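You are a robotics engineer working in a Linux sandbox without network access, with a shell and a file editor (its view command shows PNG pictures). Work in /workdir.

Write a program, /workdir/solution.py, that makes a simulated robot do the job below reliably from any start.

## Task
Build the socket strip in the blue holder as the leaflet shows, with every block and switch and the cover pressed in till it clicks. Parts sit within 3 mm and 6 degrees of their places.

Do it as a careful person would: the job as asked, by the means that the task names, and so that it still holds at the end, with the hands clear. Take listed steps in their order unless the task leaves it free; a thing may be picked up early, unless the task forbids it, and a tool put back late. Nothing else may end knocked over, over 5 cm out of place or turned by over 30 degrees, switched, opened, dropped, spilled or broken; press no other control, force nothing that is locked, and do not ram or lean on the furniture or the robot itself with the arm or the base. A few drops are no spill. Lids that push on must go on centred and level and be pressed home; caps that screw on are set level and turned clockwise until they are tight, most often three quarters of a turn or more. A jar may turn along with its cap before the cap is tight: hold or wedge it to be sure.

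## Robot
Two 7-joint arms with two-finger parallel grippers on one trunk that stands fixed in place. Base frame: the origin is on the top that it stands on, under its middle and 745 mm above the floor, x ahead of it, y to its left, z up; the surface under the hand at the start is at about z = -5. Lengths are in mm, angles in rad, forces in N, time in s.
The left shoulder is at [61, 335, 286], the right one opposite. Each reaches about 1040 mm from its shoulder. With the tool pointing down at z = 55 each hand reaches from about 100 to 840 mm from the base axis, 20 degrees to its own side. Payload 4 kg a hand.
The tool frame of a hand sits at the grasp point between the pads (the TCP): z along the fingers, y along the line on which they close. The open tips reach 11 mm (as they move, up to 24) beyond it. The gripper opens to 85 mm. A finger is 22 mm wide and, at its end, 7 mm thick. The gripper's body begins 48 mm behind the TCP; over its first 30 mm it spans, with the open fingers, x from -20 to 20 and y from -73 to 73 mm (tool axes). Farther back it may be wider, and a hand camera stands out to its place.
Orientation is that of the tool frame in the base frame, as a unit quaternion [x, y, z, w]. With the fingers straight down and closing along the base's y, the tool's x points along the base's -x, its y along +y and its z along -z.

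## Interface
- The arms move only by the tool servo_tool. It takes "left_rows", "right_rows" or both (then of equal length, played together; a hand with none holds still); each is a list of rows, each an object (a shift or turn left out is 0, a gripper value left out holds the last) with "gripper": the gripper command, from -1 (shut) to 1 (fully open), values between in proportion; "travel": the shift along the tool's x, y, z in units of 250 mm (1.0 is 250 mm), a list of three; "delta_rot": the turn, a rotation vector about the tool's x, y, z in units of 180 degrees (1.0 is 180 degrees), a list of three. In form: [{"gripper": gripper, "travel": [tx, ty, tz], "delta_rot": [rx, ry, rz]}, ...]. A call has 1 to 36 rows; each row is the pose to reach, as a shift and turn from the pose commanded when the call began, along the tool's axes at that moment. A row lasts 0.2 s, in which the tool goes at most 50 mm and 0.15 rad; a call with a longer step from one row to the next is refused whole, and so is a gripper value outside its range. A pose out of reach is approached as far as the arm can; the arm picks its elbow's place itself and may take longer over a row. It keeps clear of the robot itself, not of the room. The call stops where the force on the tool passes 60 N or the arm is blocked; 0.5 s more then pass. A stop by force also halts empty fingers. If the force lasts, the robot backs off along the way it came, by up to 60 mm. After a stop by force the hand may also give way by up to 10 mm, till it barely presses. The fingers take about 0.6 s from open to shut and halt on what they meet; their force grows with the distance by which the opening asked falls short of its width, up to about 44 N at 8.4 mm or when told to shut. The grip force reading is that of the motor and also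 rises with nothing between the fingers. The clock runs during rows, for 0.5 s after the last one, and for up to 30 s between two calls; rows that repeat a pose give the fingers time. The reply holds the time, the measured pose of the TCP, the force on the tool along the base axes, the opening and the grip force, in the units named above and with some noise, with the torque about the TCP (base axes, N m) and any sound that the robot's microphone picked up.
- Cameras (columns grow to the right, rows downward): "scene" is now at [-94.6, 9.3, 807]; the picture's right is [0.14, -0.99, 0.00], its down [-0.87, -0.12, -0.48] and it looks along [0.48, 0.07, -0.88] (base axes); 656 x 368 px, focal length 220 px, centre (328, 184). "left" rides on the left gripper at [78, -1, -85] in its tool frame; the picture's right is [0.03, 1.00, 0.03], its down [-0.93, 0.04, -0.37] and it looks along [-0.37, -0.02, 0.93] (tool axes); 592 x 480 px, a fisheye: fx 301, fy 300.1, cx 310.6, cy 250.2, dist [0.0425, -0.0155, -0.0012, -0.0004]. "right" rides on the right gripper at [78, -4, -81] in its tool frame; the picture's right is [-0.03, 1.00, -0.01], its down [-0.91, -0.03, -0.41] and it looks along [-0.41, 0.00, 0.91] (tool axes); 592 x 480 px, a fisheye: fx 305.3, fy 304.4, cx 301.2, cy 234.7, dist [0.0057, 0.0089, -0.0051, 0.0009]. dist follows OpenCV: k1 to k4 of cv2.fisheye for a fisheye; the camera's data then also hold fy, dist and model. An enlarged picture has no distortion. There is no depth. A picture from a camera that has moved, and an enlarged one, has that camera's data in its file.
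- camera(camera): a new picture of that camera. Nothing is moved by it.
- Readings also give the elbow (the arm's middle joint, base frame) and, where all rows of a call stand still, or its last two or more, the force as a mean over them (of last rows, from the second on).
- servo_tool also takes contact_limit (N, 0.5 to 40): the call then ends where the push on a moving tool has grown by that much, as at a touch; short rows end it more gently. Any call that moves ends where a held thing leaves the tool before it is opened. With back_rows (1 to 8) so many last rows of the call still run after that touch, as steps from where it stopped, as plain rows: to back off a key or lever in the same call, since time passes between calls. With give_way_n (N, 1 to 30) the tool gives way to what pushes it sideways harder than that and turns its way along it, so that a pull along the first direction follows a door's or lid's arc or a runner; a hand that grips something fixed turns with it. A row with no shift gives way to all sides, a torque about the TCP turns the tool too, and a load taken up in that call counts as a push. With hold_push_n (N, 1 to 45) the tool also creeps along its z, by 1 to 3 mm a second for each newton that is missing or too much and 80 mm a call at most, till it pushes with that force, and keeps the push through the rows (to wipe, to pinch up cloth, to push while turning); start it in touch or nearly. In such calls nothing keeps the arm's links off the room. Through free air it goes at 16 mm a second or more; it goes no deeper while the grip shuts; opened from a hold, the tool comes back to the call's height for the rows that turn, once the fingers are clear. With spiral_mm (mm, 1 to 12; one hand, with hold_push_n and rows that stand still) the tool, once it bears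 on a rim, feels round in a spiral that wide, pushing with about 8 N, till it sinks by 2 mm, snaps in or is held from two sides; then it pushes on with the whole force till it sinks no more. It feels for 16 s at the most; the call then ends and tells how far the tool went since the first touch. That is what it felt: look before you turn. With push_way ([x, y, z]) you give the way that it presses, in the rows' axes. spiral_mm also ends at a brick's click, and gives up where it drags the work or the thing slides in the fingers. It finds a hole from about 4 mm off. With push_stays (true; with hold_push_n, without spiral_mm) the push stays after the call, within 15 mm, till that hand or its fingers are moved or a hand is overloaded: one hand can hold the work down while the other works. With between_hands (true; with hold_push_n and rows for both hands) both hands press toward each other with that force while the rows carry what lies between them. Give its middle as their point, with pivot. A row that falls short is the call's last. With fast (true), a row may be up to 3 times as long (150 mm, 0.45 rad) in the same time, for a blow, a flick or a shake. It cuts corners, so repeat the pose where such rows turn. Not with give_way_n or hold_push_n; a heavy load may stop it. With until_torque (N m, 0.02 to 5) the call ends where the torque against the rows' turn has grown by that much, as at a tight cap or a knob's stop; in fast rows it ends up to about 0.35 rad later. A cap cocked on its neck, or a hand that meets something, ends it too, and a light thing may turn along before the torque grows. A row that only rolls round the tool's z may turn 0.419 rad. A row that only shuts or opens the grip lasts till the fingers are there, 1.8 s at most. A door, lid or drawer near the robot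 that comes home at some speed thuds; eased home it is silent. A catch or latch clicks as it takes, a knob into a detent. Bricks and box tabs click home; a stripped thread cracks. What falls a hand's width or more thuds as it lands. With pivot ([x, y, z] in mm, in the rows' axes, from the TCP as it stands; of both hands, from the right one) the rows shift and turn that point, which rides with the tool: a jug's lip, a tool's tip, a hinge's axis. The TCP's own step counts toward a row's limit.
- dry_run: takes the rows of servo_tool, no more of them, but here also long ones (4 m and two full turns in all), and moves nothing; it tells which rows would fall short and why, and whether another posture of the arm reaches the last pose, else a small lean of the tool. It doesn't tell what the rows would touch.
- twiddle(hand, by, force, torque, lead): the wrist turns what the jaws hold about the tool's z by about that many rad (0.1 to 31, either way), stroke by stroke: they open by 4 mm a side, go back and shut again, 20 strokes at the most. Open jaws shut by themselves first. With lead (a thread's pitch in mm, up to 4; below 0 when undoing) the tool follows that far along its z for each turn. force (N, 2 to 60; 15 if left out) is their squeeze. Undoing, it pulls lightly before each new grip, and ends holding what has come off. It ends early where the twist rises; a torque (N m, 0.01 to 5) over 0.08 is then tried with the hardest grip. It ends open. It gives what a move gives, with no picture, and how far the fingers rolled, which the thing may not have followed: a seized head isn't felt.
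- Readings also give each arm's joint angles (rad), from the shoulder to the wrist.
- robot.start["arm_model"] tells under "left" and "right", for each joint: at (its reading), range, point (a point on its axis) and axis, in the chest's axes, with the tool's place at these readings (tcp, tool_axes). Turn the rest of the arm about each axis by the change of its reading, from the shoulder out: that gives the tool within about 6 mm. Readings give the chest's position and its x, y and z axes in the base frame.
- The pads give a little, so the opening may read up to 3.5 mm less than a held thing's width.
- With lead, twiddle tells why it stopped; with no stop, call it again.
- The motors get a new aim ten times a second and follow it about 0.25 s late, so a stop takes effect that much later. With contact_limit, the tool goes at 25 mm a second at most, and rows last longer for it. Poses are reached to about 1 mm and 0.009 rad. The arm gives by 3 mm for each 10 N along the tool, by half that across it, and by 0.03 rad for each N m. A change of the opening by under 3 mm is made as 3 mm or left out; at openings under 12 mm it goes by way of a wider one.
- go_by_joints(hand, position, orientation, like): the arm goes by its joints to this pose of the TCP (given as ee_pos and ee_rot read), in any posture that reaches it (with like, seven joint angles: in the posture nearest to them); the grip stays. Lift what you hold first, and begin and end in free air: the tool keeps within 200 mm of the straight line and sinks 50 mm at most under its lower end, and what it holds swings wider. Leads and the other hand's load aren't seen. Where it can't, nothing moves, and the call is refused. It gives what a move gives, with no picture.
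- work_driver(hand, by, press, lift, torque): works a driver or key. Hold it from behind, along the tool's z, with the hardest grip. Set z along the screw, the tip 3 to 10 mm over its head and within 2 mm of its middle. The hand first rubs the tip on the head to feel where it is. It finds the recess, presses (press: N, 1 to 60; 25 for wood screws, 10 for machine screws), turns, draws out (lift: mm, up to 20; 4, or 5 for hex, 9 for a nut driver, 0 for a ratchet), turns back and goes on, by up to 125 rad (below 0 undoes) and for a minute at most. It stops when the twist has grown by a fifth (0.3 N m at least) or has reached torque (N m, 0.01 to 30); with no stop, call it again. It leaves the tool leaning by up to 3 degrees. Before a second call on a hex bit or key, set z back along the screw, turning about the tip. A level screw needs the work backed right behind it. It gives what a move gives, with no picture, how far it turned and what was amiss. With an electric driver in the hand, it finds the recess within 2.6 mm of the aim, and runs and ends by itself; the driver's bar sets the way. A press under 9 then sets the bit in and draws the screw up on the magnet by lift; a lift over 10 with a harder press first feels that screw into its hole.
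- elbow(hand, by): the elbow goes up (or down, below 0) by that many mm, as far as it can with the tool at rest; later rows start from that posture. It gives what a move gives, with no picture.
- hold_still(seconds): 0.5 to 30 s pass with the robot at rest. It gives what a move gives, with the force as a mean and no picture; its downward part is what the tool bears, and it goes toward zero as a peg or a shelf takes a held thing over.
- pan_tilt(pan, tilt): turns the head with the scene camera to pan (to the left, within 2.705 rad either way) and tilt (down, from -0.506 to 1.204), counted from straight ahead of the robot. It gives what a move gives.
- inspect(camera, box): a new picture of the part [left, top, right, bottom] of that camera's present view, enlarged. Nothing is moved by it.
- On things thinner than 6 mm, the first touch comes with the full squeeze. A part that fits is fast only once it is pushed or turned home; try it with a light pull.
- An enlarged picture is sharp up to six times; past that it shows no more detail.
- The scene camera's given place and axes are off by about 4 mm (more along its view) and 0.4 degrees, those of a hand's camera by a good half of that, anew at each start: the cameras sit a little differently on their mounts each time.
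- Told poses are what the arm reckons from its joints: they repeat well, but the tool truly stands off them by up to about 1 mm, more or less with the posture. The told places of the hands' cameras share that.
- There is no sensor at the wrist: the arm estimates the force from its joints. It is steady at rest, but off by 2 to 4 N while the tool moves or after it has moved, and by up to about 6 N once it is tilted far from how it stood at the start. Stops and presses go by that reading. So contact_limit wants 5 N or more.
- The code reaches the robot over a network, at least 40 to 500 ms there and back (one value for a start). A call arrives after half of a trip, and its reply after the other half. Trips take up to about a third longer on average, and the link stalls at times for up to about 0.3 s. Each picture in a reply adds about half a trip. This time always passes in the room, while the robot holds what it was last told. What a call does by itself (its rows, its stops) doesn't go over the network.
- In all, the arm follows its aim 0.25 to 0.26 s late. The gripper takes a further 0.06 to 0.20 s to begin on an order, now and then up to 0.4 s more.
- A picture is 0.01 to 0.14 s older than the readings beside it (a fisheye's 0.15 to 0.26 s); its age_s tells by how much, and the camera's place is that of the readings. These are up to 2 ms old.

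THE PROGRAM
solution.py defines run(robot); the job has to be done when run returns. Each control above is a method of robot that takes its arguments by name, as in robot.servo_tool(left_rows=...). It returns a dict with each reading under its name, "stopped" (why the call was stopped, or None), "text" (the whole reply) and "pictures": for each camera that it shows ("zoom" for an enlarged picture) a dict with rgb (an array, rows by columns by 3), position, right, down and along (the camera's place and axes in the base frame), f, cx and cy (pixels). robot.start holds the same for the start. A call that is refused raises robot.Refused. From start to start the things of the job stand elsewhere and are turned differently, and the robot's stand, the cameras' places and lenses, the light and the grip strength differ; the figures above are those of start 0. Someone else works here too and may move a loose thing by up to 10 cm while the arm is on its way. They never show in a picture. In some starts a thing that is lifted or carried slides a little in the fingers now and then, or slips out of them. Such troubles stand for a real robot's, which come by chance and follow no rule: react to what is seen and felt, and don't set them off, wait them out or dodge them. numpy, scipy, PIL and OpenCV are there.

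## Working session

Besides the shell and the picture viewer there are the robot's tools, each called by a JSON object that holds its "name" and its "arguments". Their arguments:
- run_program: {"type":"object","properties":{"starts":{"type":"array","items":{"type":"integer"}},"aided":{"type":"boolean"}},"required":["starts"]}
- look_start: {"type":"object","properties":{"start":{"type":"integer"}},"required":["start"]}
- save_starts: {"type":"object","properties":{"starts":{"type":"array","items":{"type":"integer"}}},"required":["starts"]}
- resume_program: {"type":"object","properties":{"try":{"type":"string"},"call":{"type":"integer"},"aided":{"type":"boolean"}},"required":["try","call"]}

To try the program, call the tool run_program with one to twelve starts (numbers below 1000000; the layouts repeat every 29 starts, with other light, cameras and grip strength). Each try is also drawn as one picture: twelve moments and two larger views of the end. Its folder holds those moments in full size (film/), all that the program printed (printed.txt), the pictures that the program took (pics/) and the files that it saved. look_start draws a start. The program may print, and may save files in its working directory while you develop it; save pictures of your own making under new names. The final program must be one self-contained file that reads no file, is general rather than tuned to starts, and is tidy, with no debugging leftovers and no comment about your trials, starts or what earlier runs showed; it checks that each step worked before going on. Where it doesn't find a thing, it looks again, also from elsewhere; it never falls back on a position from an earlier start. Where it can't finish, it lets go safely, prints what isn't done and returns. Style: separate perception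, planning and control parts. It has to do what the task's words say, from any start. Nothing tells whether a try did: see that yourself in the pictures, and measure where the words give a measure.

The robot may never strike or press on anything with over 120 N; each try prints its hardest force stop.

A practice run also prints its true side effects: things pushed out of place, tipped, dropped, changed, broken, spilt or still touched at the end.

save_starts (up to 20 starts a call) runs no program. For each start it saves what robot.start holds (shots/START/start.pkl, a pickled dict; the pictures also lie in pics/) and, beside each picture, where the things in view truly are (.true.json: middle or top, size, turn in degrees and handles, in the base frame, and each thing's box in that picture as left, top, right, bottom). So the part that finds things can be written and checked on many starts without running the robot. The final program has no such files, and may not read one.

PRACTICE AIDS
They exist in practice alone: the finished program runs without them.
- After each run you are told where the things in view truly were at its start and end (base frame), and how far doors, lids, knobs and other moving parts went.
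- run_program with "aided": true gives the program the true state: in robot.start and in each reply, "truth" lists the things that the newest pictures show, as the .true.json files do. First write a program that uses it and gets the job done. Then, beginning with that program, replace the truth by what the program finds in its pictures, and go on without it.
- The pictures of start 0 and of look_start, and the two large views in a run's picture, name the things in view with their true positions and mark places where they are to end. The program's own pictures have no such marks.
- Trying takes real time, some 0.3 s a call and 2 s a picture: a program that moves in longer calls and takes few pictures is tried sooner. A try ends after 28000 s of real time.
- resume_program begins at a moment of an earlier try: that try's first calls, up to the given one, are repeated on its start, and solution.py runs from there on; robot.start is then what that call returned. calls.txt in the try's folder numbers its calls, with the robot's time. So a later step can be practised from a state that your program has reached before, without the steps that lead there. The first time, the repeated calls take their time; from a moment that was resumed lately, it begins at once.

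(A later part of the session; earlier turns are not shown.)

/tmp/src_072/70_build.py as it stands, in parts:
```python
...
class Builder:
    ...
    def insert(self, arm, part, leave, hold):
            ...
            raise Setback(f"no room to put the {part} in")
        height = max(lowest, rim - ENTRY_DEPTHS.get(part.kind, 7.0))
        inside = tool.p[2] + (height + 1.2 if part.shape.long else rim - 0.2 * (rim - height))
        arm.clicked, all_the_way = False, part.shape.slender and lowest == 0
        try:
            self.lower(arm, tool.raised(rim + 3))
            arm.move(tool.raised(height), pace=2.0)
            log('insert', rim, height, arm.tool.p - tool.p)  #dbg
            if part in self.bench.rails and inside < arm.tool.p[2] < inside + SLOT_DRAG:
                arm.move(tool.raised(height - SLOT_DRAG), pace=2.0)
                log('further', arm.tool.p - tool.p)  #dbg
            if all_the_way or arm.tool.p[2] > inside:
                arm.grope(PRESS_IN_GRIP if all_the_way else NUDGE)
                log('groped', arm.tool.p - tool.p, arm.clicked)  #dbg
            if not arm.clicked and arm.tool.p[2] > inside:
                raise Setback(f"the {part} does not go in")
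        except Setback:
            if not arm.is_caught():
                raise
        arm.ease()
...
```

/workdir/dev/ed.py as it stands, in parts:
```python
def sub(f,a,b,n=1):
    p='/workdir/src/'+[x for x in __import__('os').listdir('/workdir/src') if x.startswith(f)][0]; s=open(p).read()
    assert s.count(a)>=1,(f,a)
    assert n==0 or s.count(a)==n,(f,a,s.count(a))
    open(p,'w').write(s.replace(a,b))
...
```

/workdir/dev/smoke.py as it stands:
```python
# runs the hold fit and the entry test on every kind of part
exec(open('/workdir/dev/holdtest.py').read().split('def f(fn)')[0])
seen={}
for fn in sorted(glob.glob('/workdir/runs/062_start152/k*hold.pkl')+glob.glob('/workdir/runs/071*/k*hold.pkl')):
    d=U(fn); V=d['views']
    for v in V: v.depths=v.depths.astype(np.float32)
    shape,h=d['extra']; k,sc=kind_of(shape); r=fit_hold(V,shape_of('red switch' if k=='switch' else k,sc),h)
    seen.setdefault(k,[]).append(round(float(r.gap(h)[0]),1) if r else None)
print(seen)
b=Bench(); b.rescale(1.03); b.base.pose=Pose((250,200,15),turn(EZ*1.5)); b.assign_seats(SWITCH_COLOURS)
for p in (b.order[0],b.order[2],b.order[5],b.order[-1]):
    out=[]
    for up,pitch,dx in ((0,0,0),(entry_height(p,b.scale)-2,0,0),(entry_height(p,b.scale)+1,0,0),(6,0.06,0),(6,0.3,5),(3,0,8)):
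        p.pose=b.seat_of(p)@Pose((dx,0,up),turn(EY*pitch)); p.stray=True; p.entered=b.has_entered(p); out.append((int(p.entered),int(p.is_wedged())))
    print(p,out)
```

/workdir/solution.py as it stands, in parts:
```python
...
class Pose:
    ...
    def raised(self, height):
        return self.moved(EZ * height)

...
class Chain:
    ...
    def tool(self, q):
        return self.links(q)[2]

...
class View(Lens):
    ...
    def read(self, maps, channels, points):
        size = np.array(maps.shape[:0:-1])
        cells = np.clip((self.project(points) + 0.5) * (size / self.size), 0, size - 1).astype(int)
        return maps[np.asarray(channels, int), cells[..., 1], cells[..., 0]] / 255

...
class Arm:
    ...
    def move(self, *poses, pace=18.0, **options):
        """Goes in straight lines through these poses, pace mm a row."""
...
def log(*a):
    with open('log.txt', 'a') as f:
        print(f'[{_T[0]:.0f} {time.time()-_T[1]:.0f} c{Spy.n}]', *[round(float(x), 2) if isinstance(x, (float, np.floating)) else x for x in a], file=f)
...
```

```bash
cd /workdir && grep -n "def sort_out_faces" -A70 -r src | cut -c1-190 | head -120; grep -n "sort_out_faces" -r src; grep -n "def confirm" -A50 src/40_bench.py
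```

```text
src/35_search.py:279:def sort_out_faces(views, shape, pose, trust):
src/35_search.py-280-    """The pose of a block after trying every way of laying it in the place where it was seen."""
src/35_search.py-281-    level, fits = pose.R[:, np.abs(pose.R[2]).argmin()], []
src/35_search.py-282-    foot = pose.p - EZ * (np.abs(pose.R[2]) @ shape.half)
src/35_search.py-283-    for tip, span in ((EX * 0, 180), (EX * np.pi, 180), (EY * QUARTER, 360), (EX * QUARTER, 360)):
src/35_search.py-284-        face = Pose(foot).turned(tip).turned(EZ * heading(level))
src/35_search.py-285-        for rest in yaws(90, span, face.raised(np.abs(face.R[2]) @ shape.half)):
src/35_search.py-286-            fit = fit_level(views, shape, rest, CLOSE_REACHES)[0]
src/35_search.py-287-            fit = min(fit, fit @ Pose(R=turn(EZ * np.pi)), key=lambda twin: twin.gap(pose)[1])
src/35_search.py-288-            score = likeness(views, shape, fit)
src/35_search.py-289-            merit = score + 0.5 * mark_evidence(views, shape, fit, shape.marks) + trust * (fit.gap(pose)[1] < 0.5)
src/35_search.py-290-            fits.append((merit, score, fit))
src/35_search.py-291-    log('faces', sorted([(round(float(m), 2), round(float(s), 2), round(np.degrees(f.gap(pose)[1]))) for m, s, f in fits])[::-1][:3])  #dbg
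src/35_search.py-292-    return max(fits, key=lambda fit: fit[0])[2]
src/35_search.py-293-
src/35_search.py-294-
src/35_search.py-295-def fit_hold(views, shape, hold):
src/35_search.py-296-    """The tool's pose in the frame of a held part, which may have slid and swung between the pads, or None.
src/35_search.py-297-
src/35_search.py-298-    Its weight draws it straight down, so any other move needs more evidence. A rail, seen edge-on, shows no slide."""
src/35_search.py-299-    across, tool, fits = np.abs(hold.R[:, 1]), views[0].tool, []
src/35_search.py-300-    keep('hold', views, (shape, hold))  #dbg
src/35_search.py-301-    down = unit(tool.R[2] * (-1, 0, -1))
src/35_search.py-302-    slides = [*np.outer(range(-2, 13, 2), down), *np.outer((3, -3), np.cross(EY, down))]
src/35_search.py-303-    angles = np.array([0, 3, -3] + [9, -9] * int(shape.long)) / shape.half.max()
src/35_search.py-304-    for slack, slide, angle in [(0.3, 0 * down, 0), *product([2], slides if shape.half.min() > 2 else [], angles)]:
src/35_search.py-305-        spread = [*np.maximum(slack * (1 - across), 0.2), *(0.001 + across * slack / np.linalg.norm(shape.half))]
src/35_search.py-306-        start = tool @ Pose(slide).turned(EY * angle, FINGERTIPS) @ hold.inverse()
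src/35_search.py-307-        pose = fit_pose(views, shape, start, spread, CLOSE_REACHES[-2 if slack < 1 else 2:])[0]
src/35_search.py-308-        moved = tool.local(pose(hold(FINGERTIPS))) - FINGERTIPS
src/35_search.py-309-        astray = np.linalg.norm(moved - down * max(0.0, moved @ down)) + BLOCK_TOP * tool.gap(pose @ hold)[1]
src/35_search.py-310-        bonus = 0.1 if slack < 1 else 0.03 - 0.015 * astray
src/35_search.py-311-        fits.append((outline_match(views, shape, pose, 0.3) + bonus, pose.inverse() @ tool))
src/35_search.py-312-    log('hold', [(round(float(s), 2), (h.inverse().p - hold.inverse().p).round(1).tolist(), round(float(np.degrees(rotvec_of(h.R.T @ hold.R)[1])), 1)) for s, h in [fits[
src/35_search.py-313-    score, hold = max(fits, key=lambda fit: fit[0])
src/35_search.py-314-    return hold if score > LEAST_LIKENESS else None
src/35_search.py-315-
src/35_search.py-316-
src/40_bench.py:235:            pose = sort_out_faces(views, part.shape, pose, 0.2 if part.examined else 0.0)
src/35_search.py:279:def sort_out_faces(views, shape, pose, trust):
230:    def confirm(self, part, views):
231-        """Refines the pose of a part from close views; tells whether it is still there."""
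232-        views, pose = [view.behind(self.solids(but=[part])) for view in views], part.pose
233-        keep('confirm', views, (str(part), pose, self.scale, part.entered, self.rack.pose))  #dbg
234-        if part in self.blocks and not part.stray:
235-            pose = sort_out_faces(views, part.shape, pose, 0.2 if part.examined else 0.0)
236-            top = part.shape.marks[part.shape.marks.points[:, 2] > 3]
237-            part.examined |= mark_evidence(views, part.shape, pose, top) > 0.2
238-        else:
239-            pose = fit_level(views, part.shape, pose, CLOSE_REACHES[2 * (part is not self.cover):])[0]
240-        score = outline_match(views, part.shape, pose)
241-        log('confirm', part, len(views), score, pose.p - part.pose.p, np.degrees(pose.gap(part.pose)[1]), part.examined, 'at', pose.p)  #dbg
242-        part.update(pose, score > LEAST_LIKENESS)
243-        return bool(part.pose)
244-
245:    def confirm_base(self, views, blockers):
246-        """Refines the pose of the base from close views; tells whether they show it."""
247-        views, shape = [view.behind(blockers) for view in views], self.assembly()
248-        keep('base', views, (shape, self.base.pose))  #dbg
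249-        pose, share = fit_pose(views, shape, self.base.pose, (2, 2, 0, 0, 0, 0.003), CLOSE_REACHES[1:])
250-        log('base', len(views), share, pose.p - self.base.pose.p, np.degrees(heading(pose.R[:, 0])), 'at', pose.p)  #dbg
251-        if share > 0.25:
252-            self.base.pose = pose
253-        return share > 0.25
254-
255-
256-def read_leaflet(view, leaflet):
257-    """The order of the switches' colours in the leaflet's view from above, or None if it is unclear."""
258-    channels = np.array([list(PAINTS).index(colour) for colour in SWITCH_COLOURS])
259-    shifts, patch = grid((-4, 0, 4), range(-12, 13), [0]).reshape(-1, 3), grid((-2, 0, 2), (-1, 1), [0]).reshape(-1, 3)
260-    points = leaflet(shifts[:, None, None] + np.array(LEAFLET_SWITCH_SPOTS)[:, None] + patch)
261-    shares = np.array([view.read(view.paints, channel, points).mean(-1) for channel in channels])
262-    scores = {order: shares[order, :, range(4)].mean(0).max() for order in permutations(range(4))}
263-    best, second = sorted(scores, key=scores.get, reverse=True)[:2]
264-    log('leaflet',best,scores[best],scores[second])  #dbg
265-    return [SWITCH_COLOURS[k] for k in best] if scores[best] > max(0.5, scores[second] + 0.15) else None
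266-
267-
```

```bash
cd /workdir && sed -n 1,30p src/70_build.py; grep -n "lamp" -r src | cut -c1-200; grep -n "symmetr" -r src | cut -c1-200
```

```text
# ======================================================================
# Control: the job
# ======================================================================

SURVEY_BOX = (130, 30, 470, 330)
MOST_BUMPS, MOST_SETBACKS, MOST_STEPS = 3, 10, 40
LEAST_PROUD, MOST_PROUD = -4.0, 2.0

# How far the arm may give to the friction of a rail in its slot.
SLOT_DRAG = 4.0


class Builder:
    """Builds the strip part by part, and looks before and after each move."""

    def __init__(self, robot):
        self.robot, self.bench = robot, Bench()
        self.arms = {side: Arm(robot, side) for side in SIDES}
        self.planner = Planner(self.bench, self.arms)
        self.surveys, self.views = 0, []

    def build(self):
        for arm in self.arms.values():
            with suppress(Setback):
                arm.move(arm.aim.raised(max(0.0, Clutter.TALL + 70 - arm.aim.p[2])))
        self.look_for_wall()
        self.persist(self.survey, lambda: self.bench.base.pose)
        self.persist(self.touch_base, lambda: self.bench.touched)
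        self.persist(self.read_leaflet, lambda: self.bench.order)
        for part in self.bench.order:
src/20_kit.py:6:POCKETS = ("mains", "fuse", "breaker", "lamp") + ("switch", "outlet") * 4 + ("charger",)
src/20_kit.py:7:FOOTPRINTS = {"mains": (22, 30), "fuse": (12, 28), "breaker": (18, 18), "lamp": (12, 12),
src/20_kit.py:9:BODY_PAINTS = {"mains": "black", "fuse": "brown", "breaker": "grey", "lamp": "orange",
src/20_kit.py:114:        "lamp": [Edges.circle(top + EZ * 1.3, 3.7, raised=True)],
src/20_kit.py:119:    return marks + on_both_sides(Edges.rectangle(-3.5 * EY, (3, 5.5), 1.5), half[1]) * (kind != "lamp")
src/40_bench.py:5:BUILD_ORDER = ("rail", "mains", "fuse", "breaker", "lamp", "outlet", "switch", "charger", "cover")
```

```bash
cd /workdir && cat src/20_kit.py
```

```text
# ======================================================================
# Models: the kit (nominal sizes in mm; its true scale is measured)
# ======================================================================

SWITCH_COLOURS = ("red", "yellow", "green", "blue")
POCKETS = ("mains", "fuse", "breaker", "lamp") + ("switch", "outlet") * 4 + ("charger",)
FOOTPRINTS = {"mains": (22, 30), "fuse": (12, 28), "breaker": (18, 18), "lamp": (12, 12),
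              "switch": (15, 24), "outlet": (38, 32), "charger": (20, 24)}
BODY_PAINTS = {"mains": "black", "fuse": "brown", "breaker": "grey", "lamp": "orange",
               "switch": "black", "outlet": "cream", "charger": "purple"}
KEY_PAINTS = {**BODY_PAINTS, "breaker": "red", "outlet": "white"}
KNOBS = {"breaker": (5, 5, 2.7), "switch": (6.5, 10.9, 2.7)}
BLOCK_TOP, CHAMFER, POCKET_WALL = 17.0, 1.1, 4.6
RAIL_HALF, COVER_HALF, RACK_HALF = (130, 1, 10), (182.8, 29.1, 16.5), (144.8, 34.1, 6.1)
DECK_HALF, HOLDER_HALF = (179.7, 26.05), (204.7, 40.8)
SLOT_Y, RACK_SLOT_Y, RACK_RAIL_Z = 22.2, 17.1, 7.5

# Heights in the base's frame, whose origin is the middle of its deck.
RIM_Z, FLOOR_Z, LIP_Z, HOLDER_Z, TABLE_Z = 1.41, -10.4, -10.4, -9.06, -18.3

LEAFLET_HALF_WIDTH, LEAFLET_HEIGHT, LEAFLET_LEAN = 213.5, 302.0, np.radians(30)
LEAFLET_SWITCH_SPOTS = [(45, y, 0) for y in (-95, -118, -141.5, -165)]

# Hue (degrees) with its tolerance, range of saturation, range of brightness against the table's.
PAINTS = {"red": (357, 13, 0.3, 1, 0.5, 9), "yellow": (54, 10, 0.35, 1, 0.6, 9),
          "green": (137, 18, 0.3, 1, 0.4, 9), "blue": (222, 18, 0.3, 1, 0.4, 9),
          "purple": (265, 13, 0.25, 1, 0.4, 9), "orange": (20, 13, 0.33, 1, 0.9, 9),
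          "brown": (11, 17, 0.18, 1, 0.25, 1.2), "wood": (32, 13, 0.3, 1, 0.5, 9),
          "brass": (50, 12, 0.6, 1, 0.1, 9), "wall": (120, 35, 0.09, 1, 0, 9),
          "cream": (52, 30, 0.09, 0.4, 0.6, 9), "black": (0, 180, 0, 0.25, 0, 0.65),
          "grey": (0, 180, 0, 0.13, 0.55, 1.8), "white": (0, 180, 0, 0.24, 1.2, 9), "paper": (0, 180, 0, 0.15, 1, 9)}


class Shape:
    """What a thing looks like (edges, marks, dabs of paint) and the room it takes (solids, body first).

    A dab is a point, the normal of its face and the name of a paint."""

    def __init__(self, solids, edges, dabs=(), marks=(), scale=1.0):
        self.nominal = solids, edges, dabs, marks
        self.solids = [box.scaled(scale) for box in solids]
        self.body, self.half = self.solids[0], self.solids[0].half
        self.long, self.slender = self.half[0] > 40, self.half[0] < 0.4 * self.half[2]
        self.marks = Edges.join([Edges(), *marks]).placed(Pose(), scale)
        self.edges = Edges.join([*edges, *marks]).placed(Pose(), scale)
        self.dabs = np.array([[*np.multiply(point, scale), *normal, list(PAINTS).index(paint)]
                              for point, normal, paint in dabs]).reshape(-1, 7)

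    def at_scale(self, scale):
        return Shape(*self.nominal, scale)

    def spots(self):
        """The places to look at: the middle of a block, and several along a long thing."""
        return np.outer((-1, -0.45, 0.45, 1) if self.long else [0], EX * self.half[0])

    def offsets(self):
        """How far from its middle a hand may take or press the thing."""
        return (0, 30, -30, 60, -60, 90, -90) if self.long else (0,)

    def in_sight(self, view, pose, points):
        seen, eye = view.shows(pose(points)), pose.local(view.camera.p)
        for box in self.solids:
            seen &= ~box.grown(-np.minimum(CHAMFER, box.half / 2)).hides(eye, points)
        return seen

    def edges_in(self, view, pose, edges=None):
        edges = self.edges if edges is None else edges
        return edges[edges.facing(pose.local(view.camera.p)) & self.in_sight(view, pose, edges.points)]

    def dabs_in(self, view, pose):
        points, normals = self.dabs[:, :3], self.dabs[:, 3:6]
        facing = (unit(pose.local(view.camera.p) - points) * normals).sum(1) > 0.25
        return self.dabs[facing & self.in_sight(view, pose, points)]


def pocket_middles():
    pitches = np.array([FOOTPRINTS[kind][0] + POCKET_WALL for kind in POCKETS])
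    return np.cumsum(pitches) - pitches / 2 - pitches.sum() / 2


def pocket_outlines(z, margin):
    return [Edges.rectangle((x, 0, z), np.array(FOOTPRINTS[kind]) / 2 + margin, 3, bright=1)
            for x, kind in zip(pocket_middles(), POCKETS)]


def upright_edges(half, step):
    return [Edges.line(np.multiply(half, (x, y, -1)), np.multiply(half, (x, y, 1)), step, (EX * x, EY * y))
            for x, y in product((1, -1), repeat=2)]


def on_both_sides(drawing, y):
    """A level drawing set upright on the two faces that lie at a distance y from the middle."""
    return [drawing.placed(half_turn @ Pose(-y * EY, turn(EX * QUARTER))) for half_turn in yaws(180)]


def rocker_edges():
    """The outline of a switch's rocker, which dips in its middle."""
    edges = [Edges.rim(BLOCK_TOP, (5.6, 10), 2, (0, 0))]
    for x, y in product((1, -1), repeat=2):
        corner = (5.6 * x, 10 * y, BLOCK_TOP + 2.4)
        edges += [Edges.line(corner, (5.6 * x, 0, BLOCK_TOP + 1.4), 2, (EZ, EX * x)),
                  Edges.line(corner, (0, *corner[1:]), 2, (EZ, EY * y))]
    return edges


def block_marks(kind, half):
    """The details that tell a block's top from its foot."""
    top = EZ * BLOCK_TOP
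    marks = {
        "mains": [Edges.circle(top + EY * y, radius, bright) for y in (4.4, -4.4)
                  for radius, bright in ((5.3, 1), (1.4, -1))],
        "fuse": [Edges.rectangle(top, (0.75, 8), 1.5, bright=1)],
        "breaker": [Edges.circle(top + EZ * 2.6, 4.9, raised=True)],
        "lamp": [Edges.circle(top + EZ * 1.3, 3.7, raised=True)],
        "switch": [Edges.rim(4, half[:2], 3, (0, 0))],
        "outlet": [Edges.circle(top + EY * y, 2.6, bright=1) for y in (9.9, -9.9)],
        "charger": [Edges.rectangle(top + EX * x, (1.6, 4.5), 1.5, bright=1) for x in (4.2, -4.2)],
    }[kind]
    return marks + on_both_sides(Edges.rectangle(-3.5 * EY, (3, 5.5), 1.5), half[1]) * (kind != "lamp")


def block_dabs(kind, colour, half):
    dabs = []
    for axis, side in product(range(3), (1, -1)):
        normal = np.eye(3)[axis] * side
        for a, b in product((-0.55, 0.55), repeat=2):
            point = np.insert([a, b], axis, side) * half + 2.2 * EZ * bool(kind == "switch" and normal[2] > 0)
            paint = "white" if kind == "outlet" and normal[2] > 0 else BODY_PAINTS[kind]
            dabs.append((point, normal, colour if colour and point[2] > 4 else paint))
        if kind == "breaker":
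            dabs += [(EZ * (BLOCK_TOP + 1.7) + normal * (3, 3, 1), normal, "red")] * 3
    return dabs


def block_shape(kind, colour):
    half = np.array([*np.divide(FOOTPRINTS[kind], 2), BLOCK_TOP])
    edges = upright_edges(half - EZ * CHAMFER, 2)
    for end in (-1, 1):
        edges += [Edges.rim(end * (BLOCK_TOP - CHAMFER), half[:2], 2, (0, end * QUARTER / 2)),
                  Edges.rim(end * BLOCK_TOP, half[:2] - CHAMFER, 2, (end * QUARTER / 2, end * QUARTER))]
    if kind == "switch":
        edges[-1:] = rocker_edges()
    solids = [Box(Pose(), half)] + ([Box(Pose(EZ * BLOCK_TOP), KNOBS[kind])] if kind in KNOBS else [])
    return Shape(solids, edges, block_dabs(kind, colour, half), block_marks(kind, half))


def base_shape():
    edges = pocket_outlines(0.3, 0.35) + pocket_outlines(RIM_Z, 1.45)
    edges += [Edges.rectangle(EZ * 0, DECK_HALF, 4, bright=-1), Edges.rectangle(EZ * HOLDER_Z, HOLDER_HALF, 2)]
    edges += [Edges.rectangle((0, y, -0.9), (130.7, 1.35), 6, bright=1) for y in (SLOT_Y, -SLOT_Y)]
    dabs = [(point, EZ, "blue") for point in Edges.rectangle(EZ * HOLDER_Z, (198, 36.5), 25).points]
    solids = [Box(Pose(EZ * (TABLE_Z + top) / 2), (*half, (top - TABLE_Z) / 2))
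              for half, top in ((DECK_HALF, 0), (HOLDER_HALF, HOLDER_Z))]
    return Shape(solids, edges, dabs)


def assembly_shape(members):
    """Several shapes, each with its pose, as one."""
    return Shape([box.placed(pose) for shape, pose in members for box in shape.solids],
                 [shape.edges.placed(pose) for shape, pose in members])


def cover_shape():
    *half, top = COVER_HALF
    edges = [Edges.rectangle(EZ * top, half, 3, bright=-1), Edges.rim(-top, half, 6, (0, -QUARTER))]
    dabs = [((x, y, top), EZ, "white") for x, y in product(pocket_middles(), (23, -23))]
    dabs += [((x, 0, top), EZ, "black") for x in pocket_middles()]
    return Shape([Box(Pose(), COVER_HALF)], edges, dabs, pocket_outlines(top, 0.7))


def rail_shape():
    *half, top = RAIL_HALF
    ends = [Edges.line((x, -0.7, top), (x, 0.7, top), 0.2) for x in (half[0], -half[0])]
    edges = [Edges.rim(top, half, 4, (0, QUARTER)), *upright_edges(RAIL_HALF, 2), *ends]
    dabs = [((x, side, z), EY * side, "brass") for x, side, z in product(np.linspace(-124, 124, 9), (1, -1), (7, -5))]
    return Shape([Box(Pose(), RAIL_HALF)], edges, dabs)


def fallen_rail_shape():
    """Out of a slot, a rail also shows its foot; the copper contacts on its faces mark its top."""
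    (solids, edges, dabs, _), (x, y, z) = rail_shape().nominal, RAIL_HALF
    foot = Edges.line((-x, -z, 0), (x, -z, 0), 5)
    contacts = Edges.join(Edges.rectangle((place, 3.3, 0), (3, 5.2), 5) for place in range(-112, 113, 32))
    return Shape(solids, edges + on_both_sides(foot, y), dabs, on_both_sides(contacts, y))


def rack_shape():
    *half, top = RACK_HALF
    dabs = [((x, y, top), EZ, "wood") for x, y in product(np.linspace(-138, 138, 12), (28, -28))]
    edges = [Edges.rectangle(EZ * top, half, 4), Edges.rim(-top, half, 4, (0, -QUARTER))]
    return Shape([Box(Pose(), RACK_HALF)], edges, dabs)


def leaflet_shape():
    """Origin in the middle of its foot, x up the sheet, z out of its face."""
    w, h = LEAFLET_HALF_WIDTH, LEAFLET_HEIGHT
    edges = [Edges.rectangle((h / 2, 0, 0), (h / 2, w), 6)]
    edges += [Edges.line((x, -w + 9, 0), (x, w - 9, 0), 12) for x in (7, 95, 183.5, 272)]
    edges += [Edges.line((95, y, 0), (272, y, 0), 8) for y in (-204.5, -102, 0, 102, 204.5)]
    edges += [Edges.line((7, y, 0), (95, y, 0), 8) for y in (-204.5, -51, 102, 204.5)]
    prop = Box.between((0, -w, 0), (h * 0.85, w, 60)).placed(Pose().turned(-2 * LEAFLET_LEAN * EY, EX * h))
    dabs = [(point, EZ, "paper") for point in grid((15, 80, 170), np.linspace(-195, 195, 8), [0]).reshape(-1, 3)]
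    return Shape([Box.between((0, -w, -40), (h, w, 0)), prop], edges, dabs)
```

```bash
cd /workdir && python - <<'E'
exec(open('dev/ed.py').read())
sub('70', '''
# How far the arm may give to the friction of a rail in its slot.
SLOT_DRAG = 4.0
''', '')
sub('70', '''            if part in self.bench.rails and inside < arm.tool.p[2] < inside + SLOT_DRAG:
                arm.move(tool.raised(height - SLOT_DRAG), pace=2.0)
                log('further', arm.tool.p - tool.p)  #dbg
''', '')
sub('40', '0.2 if part.examined else 0.0)', '0.2 if part.examined else 0.01)')
E
sed -n 1,12p src/70_build.py; python dev/build.py && timeout 500 python dev/smoke.py | tail -20 | cut -c1-200; python dev/build.py final && python dev/lint.py | cut -c1-200 | head -20; wc solution.py
```

```text
# ======================================================================
# Control: the job
# ======================================================================

SURVEY_BOX = (130, 30, 470, 330)
MOST_BUMPS, MOST_SETBACKS, MOST_STEPS = 3, 10, 40
LEAST_PROUD, MOST_PROUD = -4.0, 2.0


class Builder:
    """Builds the strip part by part, and looks before and after each move."""

2453 lines
{'rail': [0.1, 0.1], 'mains': [0.6, 0.6], 'fuse': [0.5, 0.3, 0.1], 'breaker': [0.2, 0.8], 'lamp': [0.4, 0.3], 'outlet': [0.6, 0.9, 0.3, 1.3], 'switch': [0.4, 0.3, 0.3, 0.5, 0.8, 0.7, 0.2, 0.6, 0.5, 0.
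rail [(1, 0), (1, 0), (0, 0), (0, 0), (0, 0), (0, 0)]
mains [(1, 0), (1, 0), (0, 0), (1, 0), (1, 1), (0, 0)]
lamp [(1, 0), (1, 0), (0, 0), (1, 0), (1, 1), (0, 0)]
cover [(1, 0), (1, 0), (0, 0), (0, 0), (0, 0), (0, 0)]
2388 lines
never loaded: ['run']
longest 128 comments: ['# Geometry', '# Models: the robot', '# Models: the kit (nominal sizes in mm; its true scale is measured)', "# Heights in the base's frame, whose origin is the middle of its dec
  2388  14252 119325 solution.py
```

```bash
cd /workdir && rm -rf /tmp/src_073 && cp -r src /tmp/src_073 && cp solution.py /tmp/solution_073.py && grep -n "log(\|keep(\|dbg\|open(\|pickle\|truth" solution.py | head; sed -n 1,40p solution.py
```

```text
612:            weight = 1.0 * (neutral & (np.abs(np.log(level / light)) < tolerance))
647:        smooth = cv2.GaussianBlur(np.log(np.float32(self.rgb) + 40), (0, 0), 1.0)
699:    profile = np.log(profile + 40)
801:    colours, seen = np.log(view.sample(view.project(places)) + 5), view.shows(places)
1449:    def is_open(self, start, tool, load):
1788:        return next((pose for pose in poses if space.is_open(visit.q, pose, load)), tool)
"""Builds the socket strip in the blue holder as its leaflet shows."""

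from contextlib import suppress
from copy import copy
from functools import cached_property, lru_cache, partial
from heapq import heappop, heappush
from itertools import count, permutations, product

import cv2
import numpy as np
from scipy.ndimage import label, map_coordinates
from scipy.spatial.transform import Rotation

# ======================================================================
# Geometry
# ======================================================================

EX, EY, EZ = np.eye(3)
QUARTER = np.pi / 2


def unit(v):
    v = np.asarray(v, float)
    return v / (np.linalg.norm(v, axis=-1, keepdims=True) + 1e-12)


def turn(rotvec):
    return cv2.Rodrigues(np.asarray(rotvec, float))[0]


def rotvec_of(matrix):
    return Rotation.from_matrix(matrix).as_rotvec()


def heading(v):
    return np.arctan2(v[1], v[0])


def swing(a, b):
    """The least turn that brings the direction a to b."""
```

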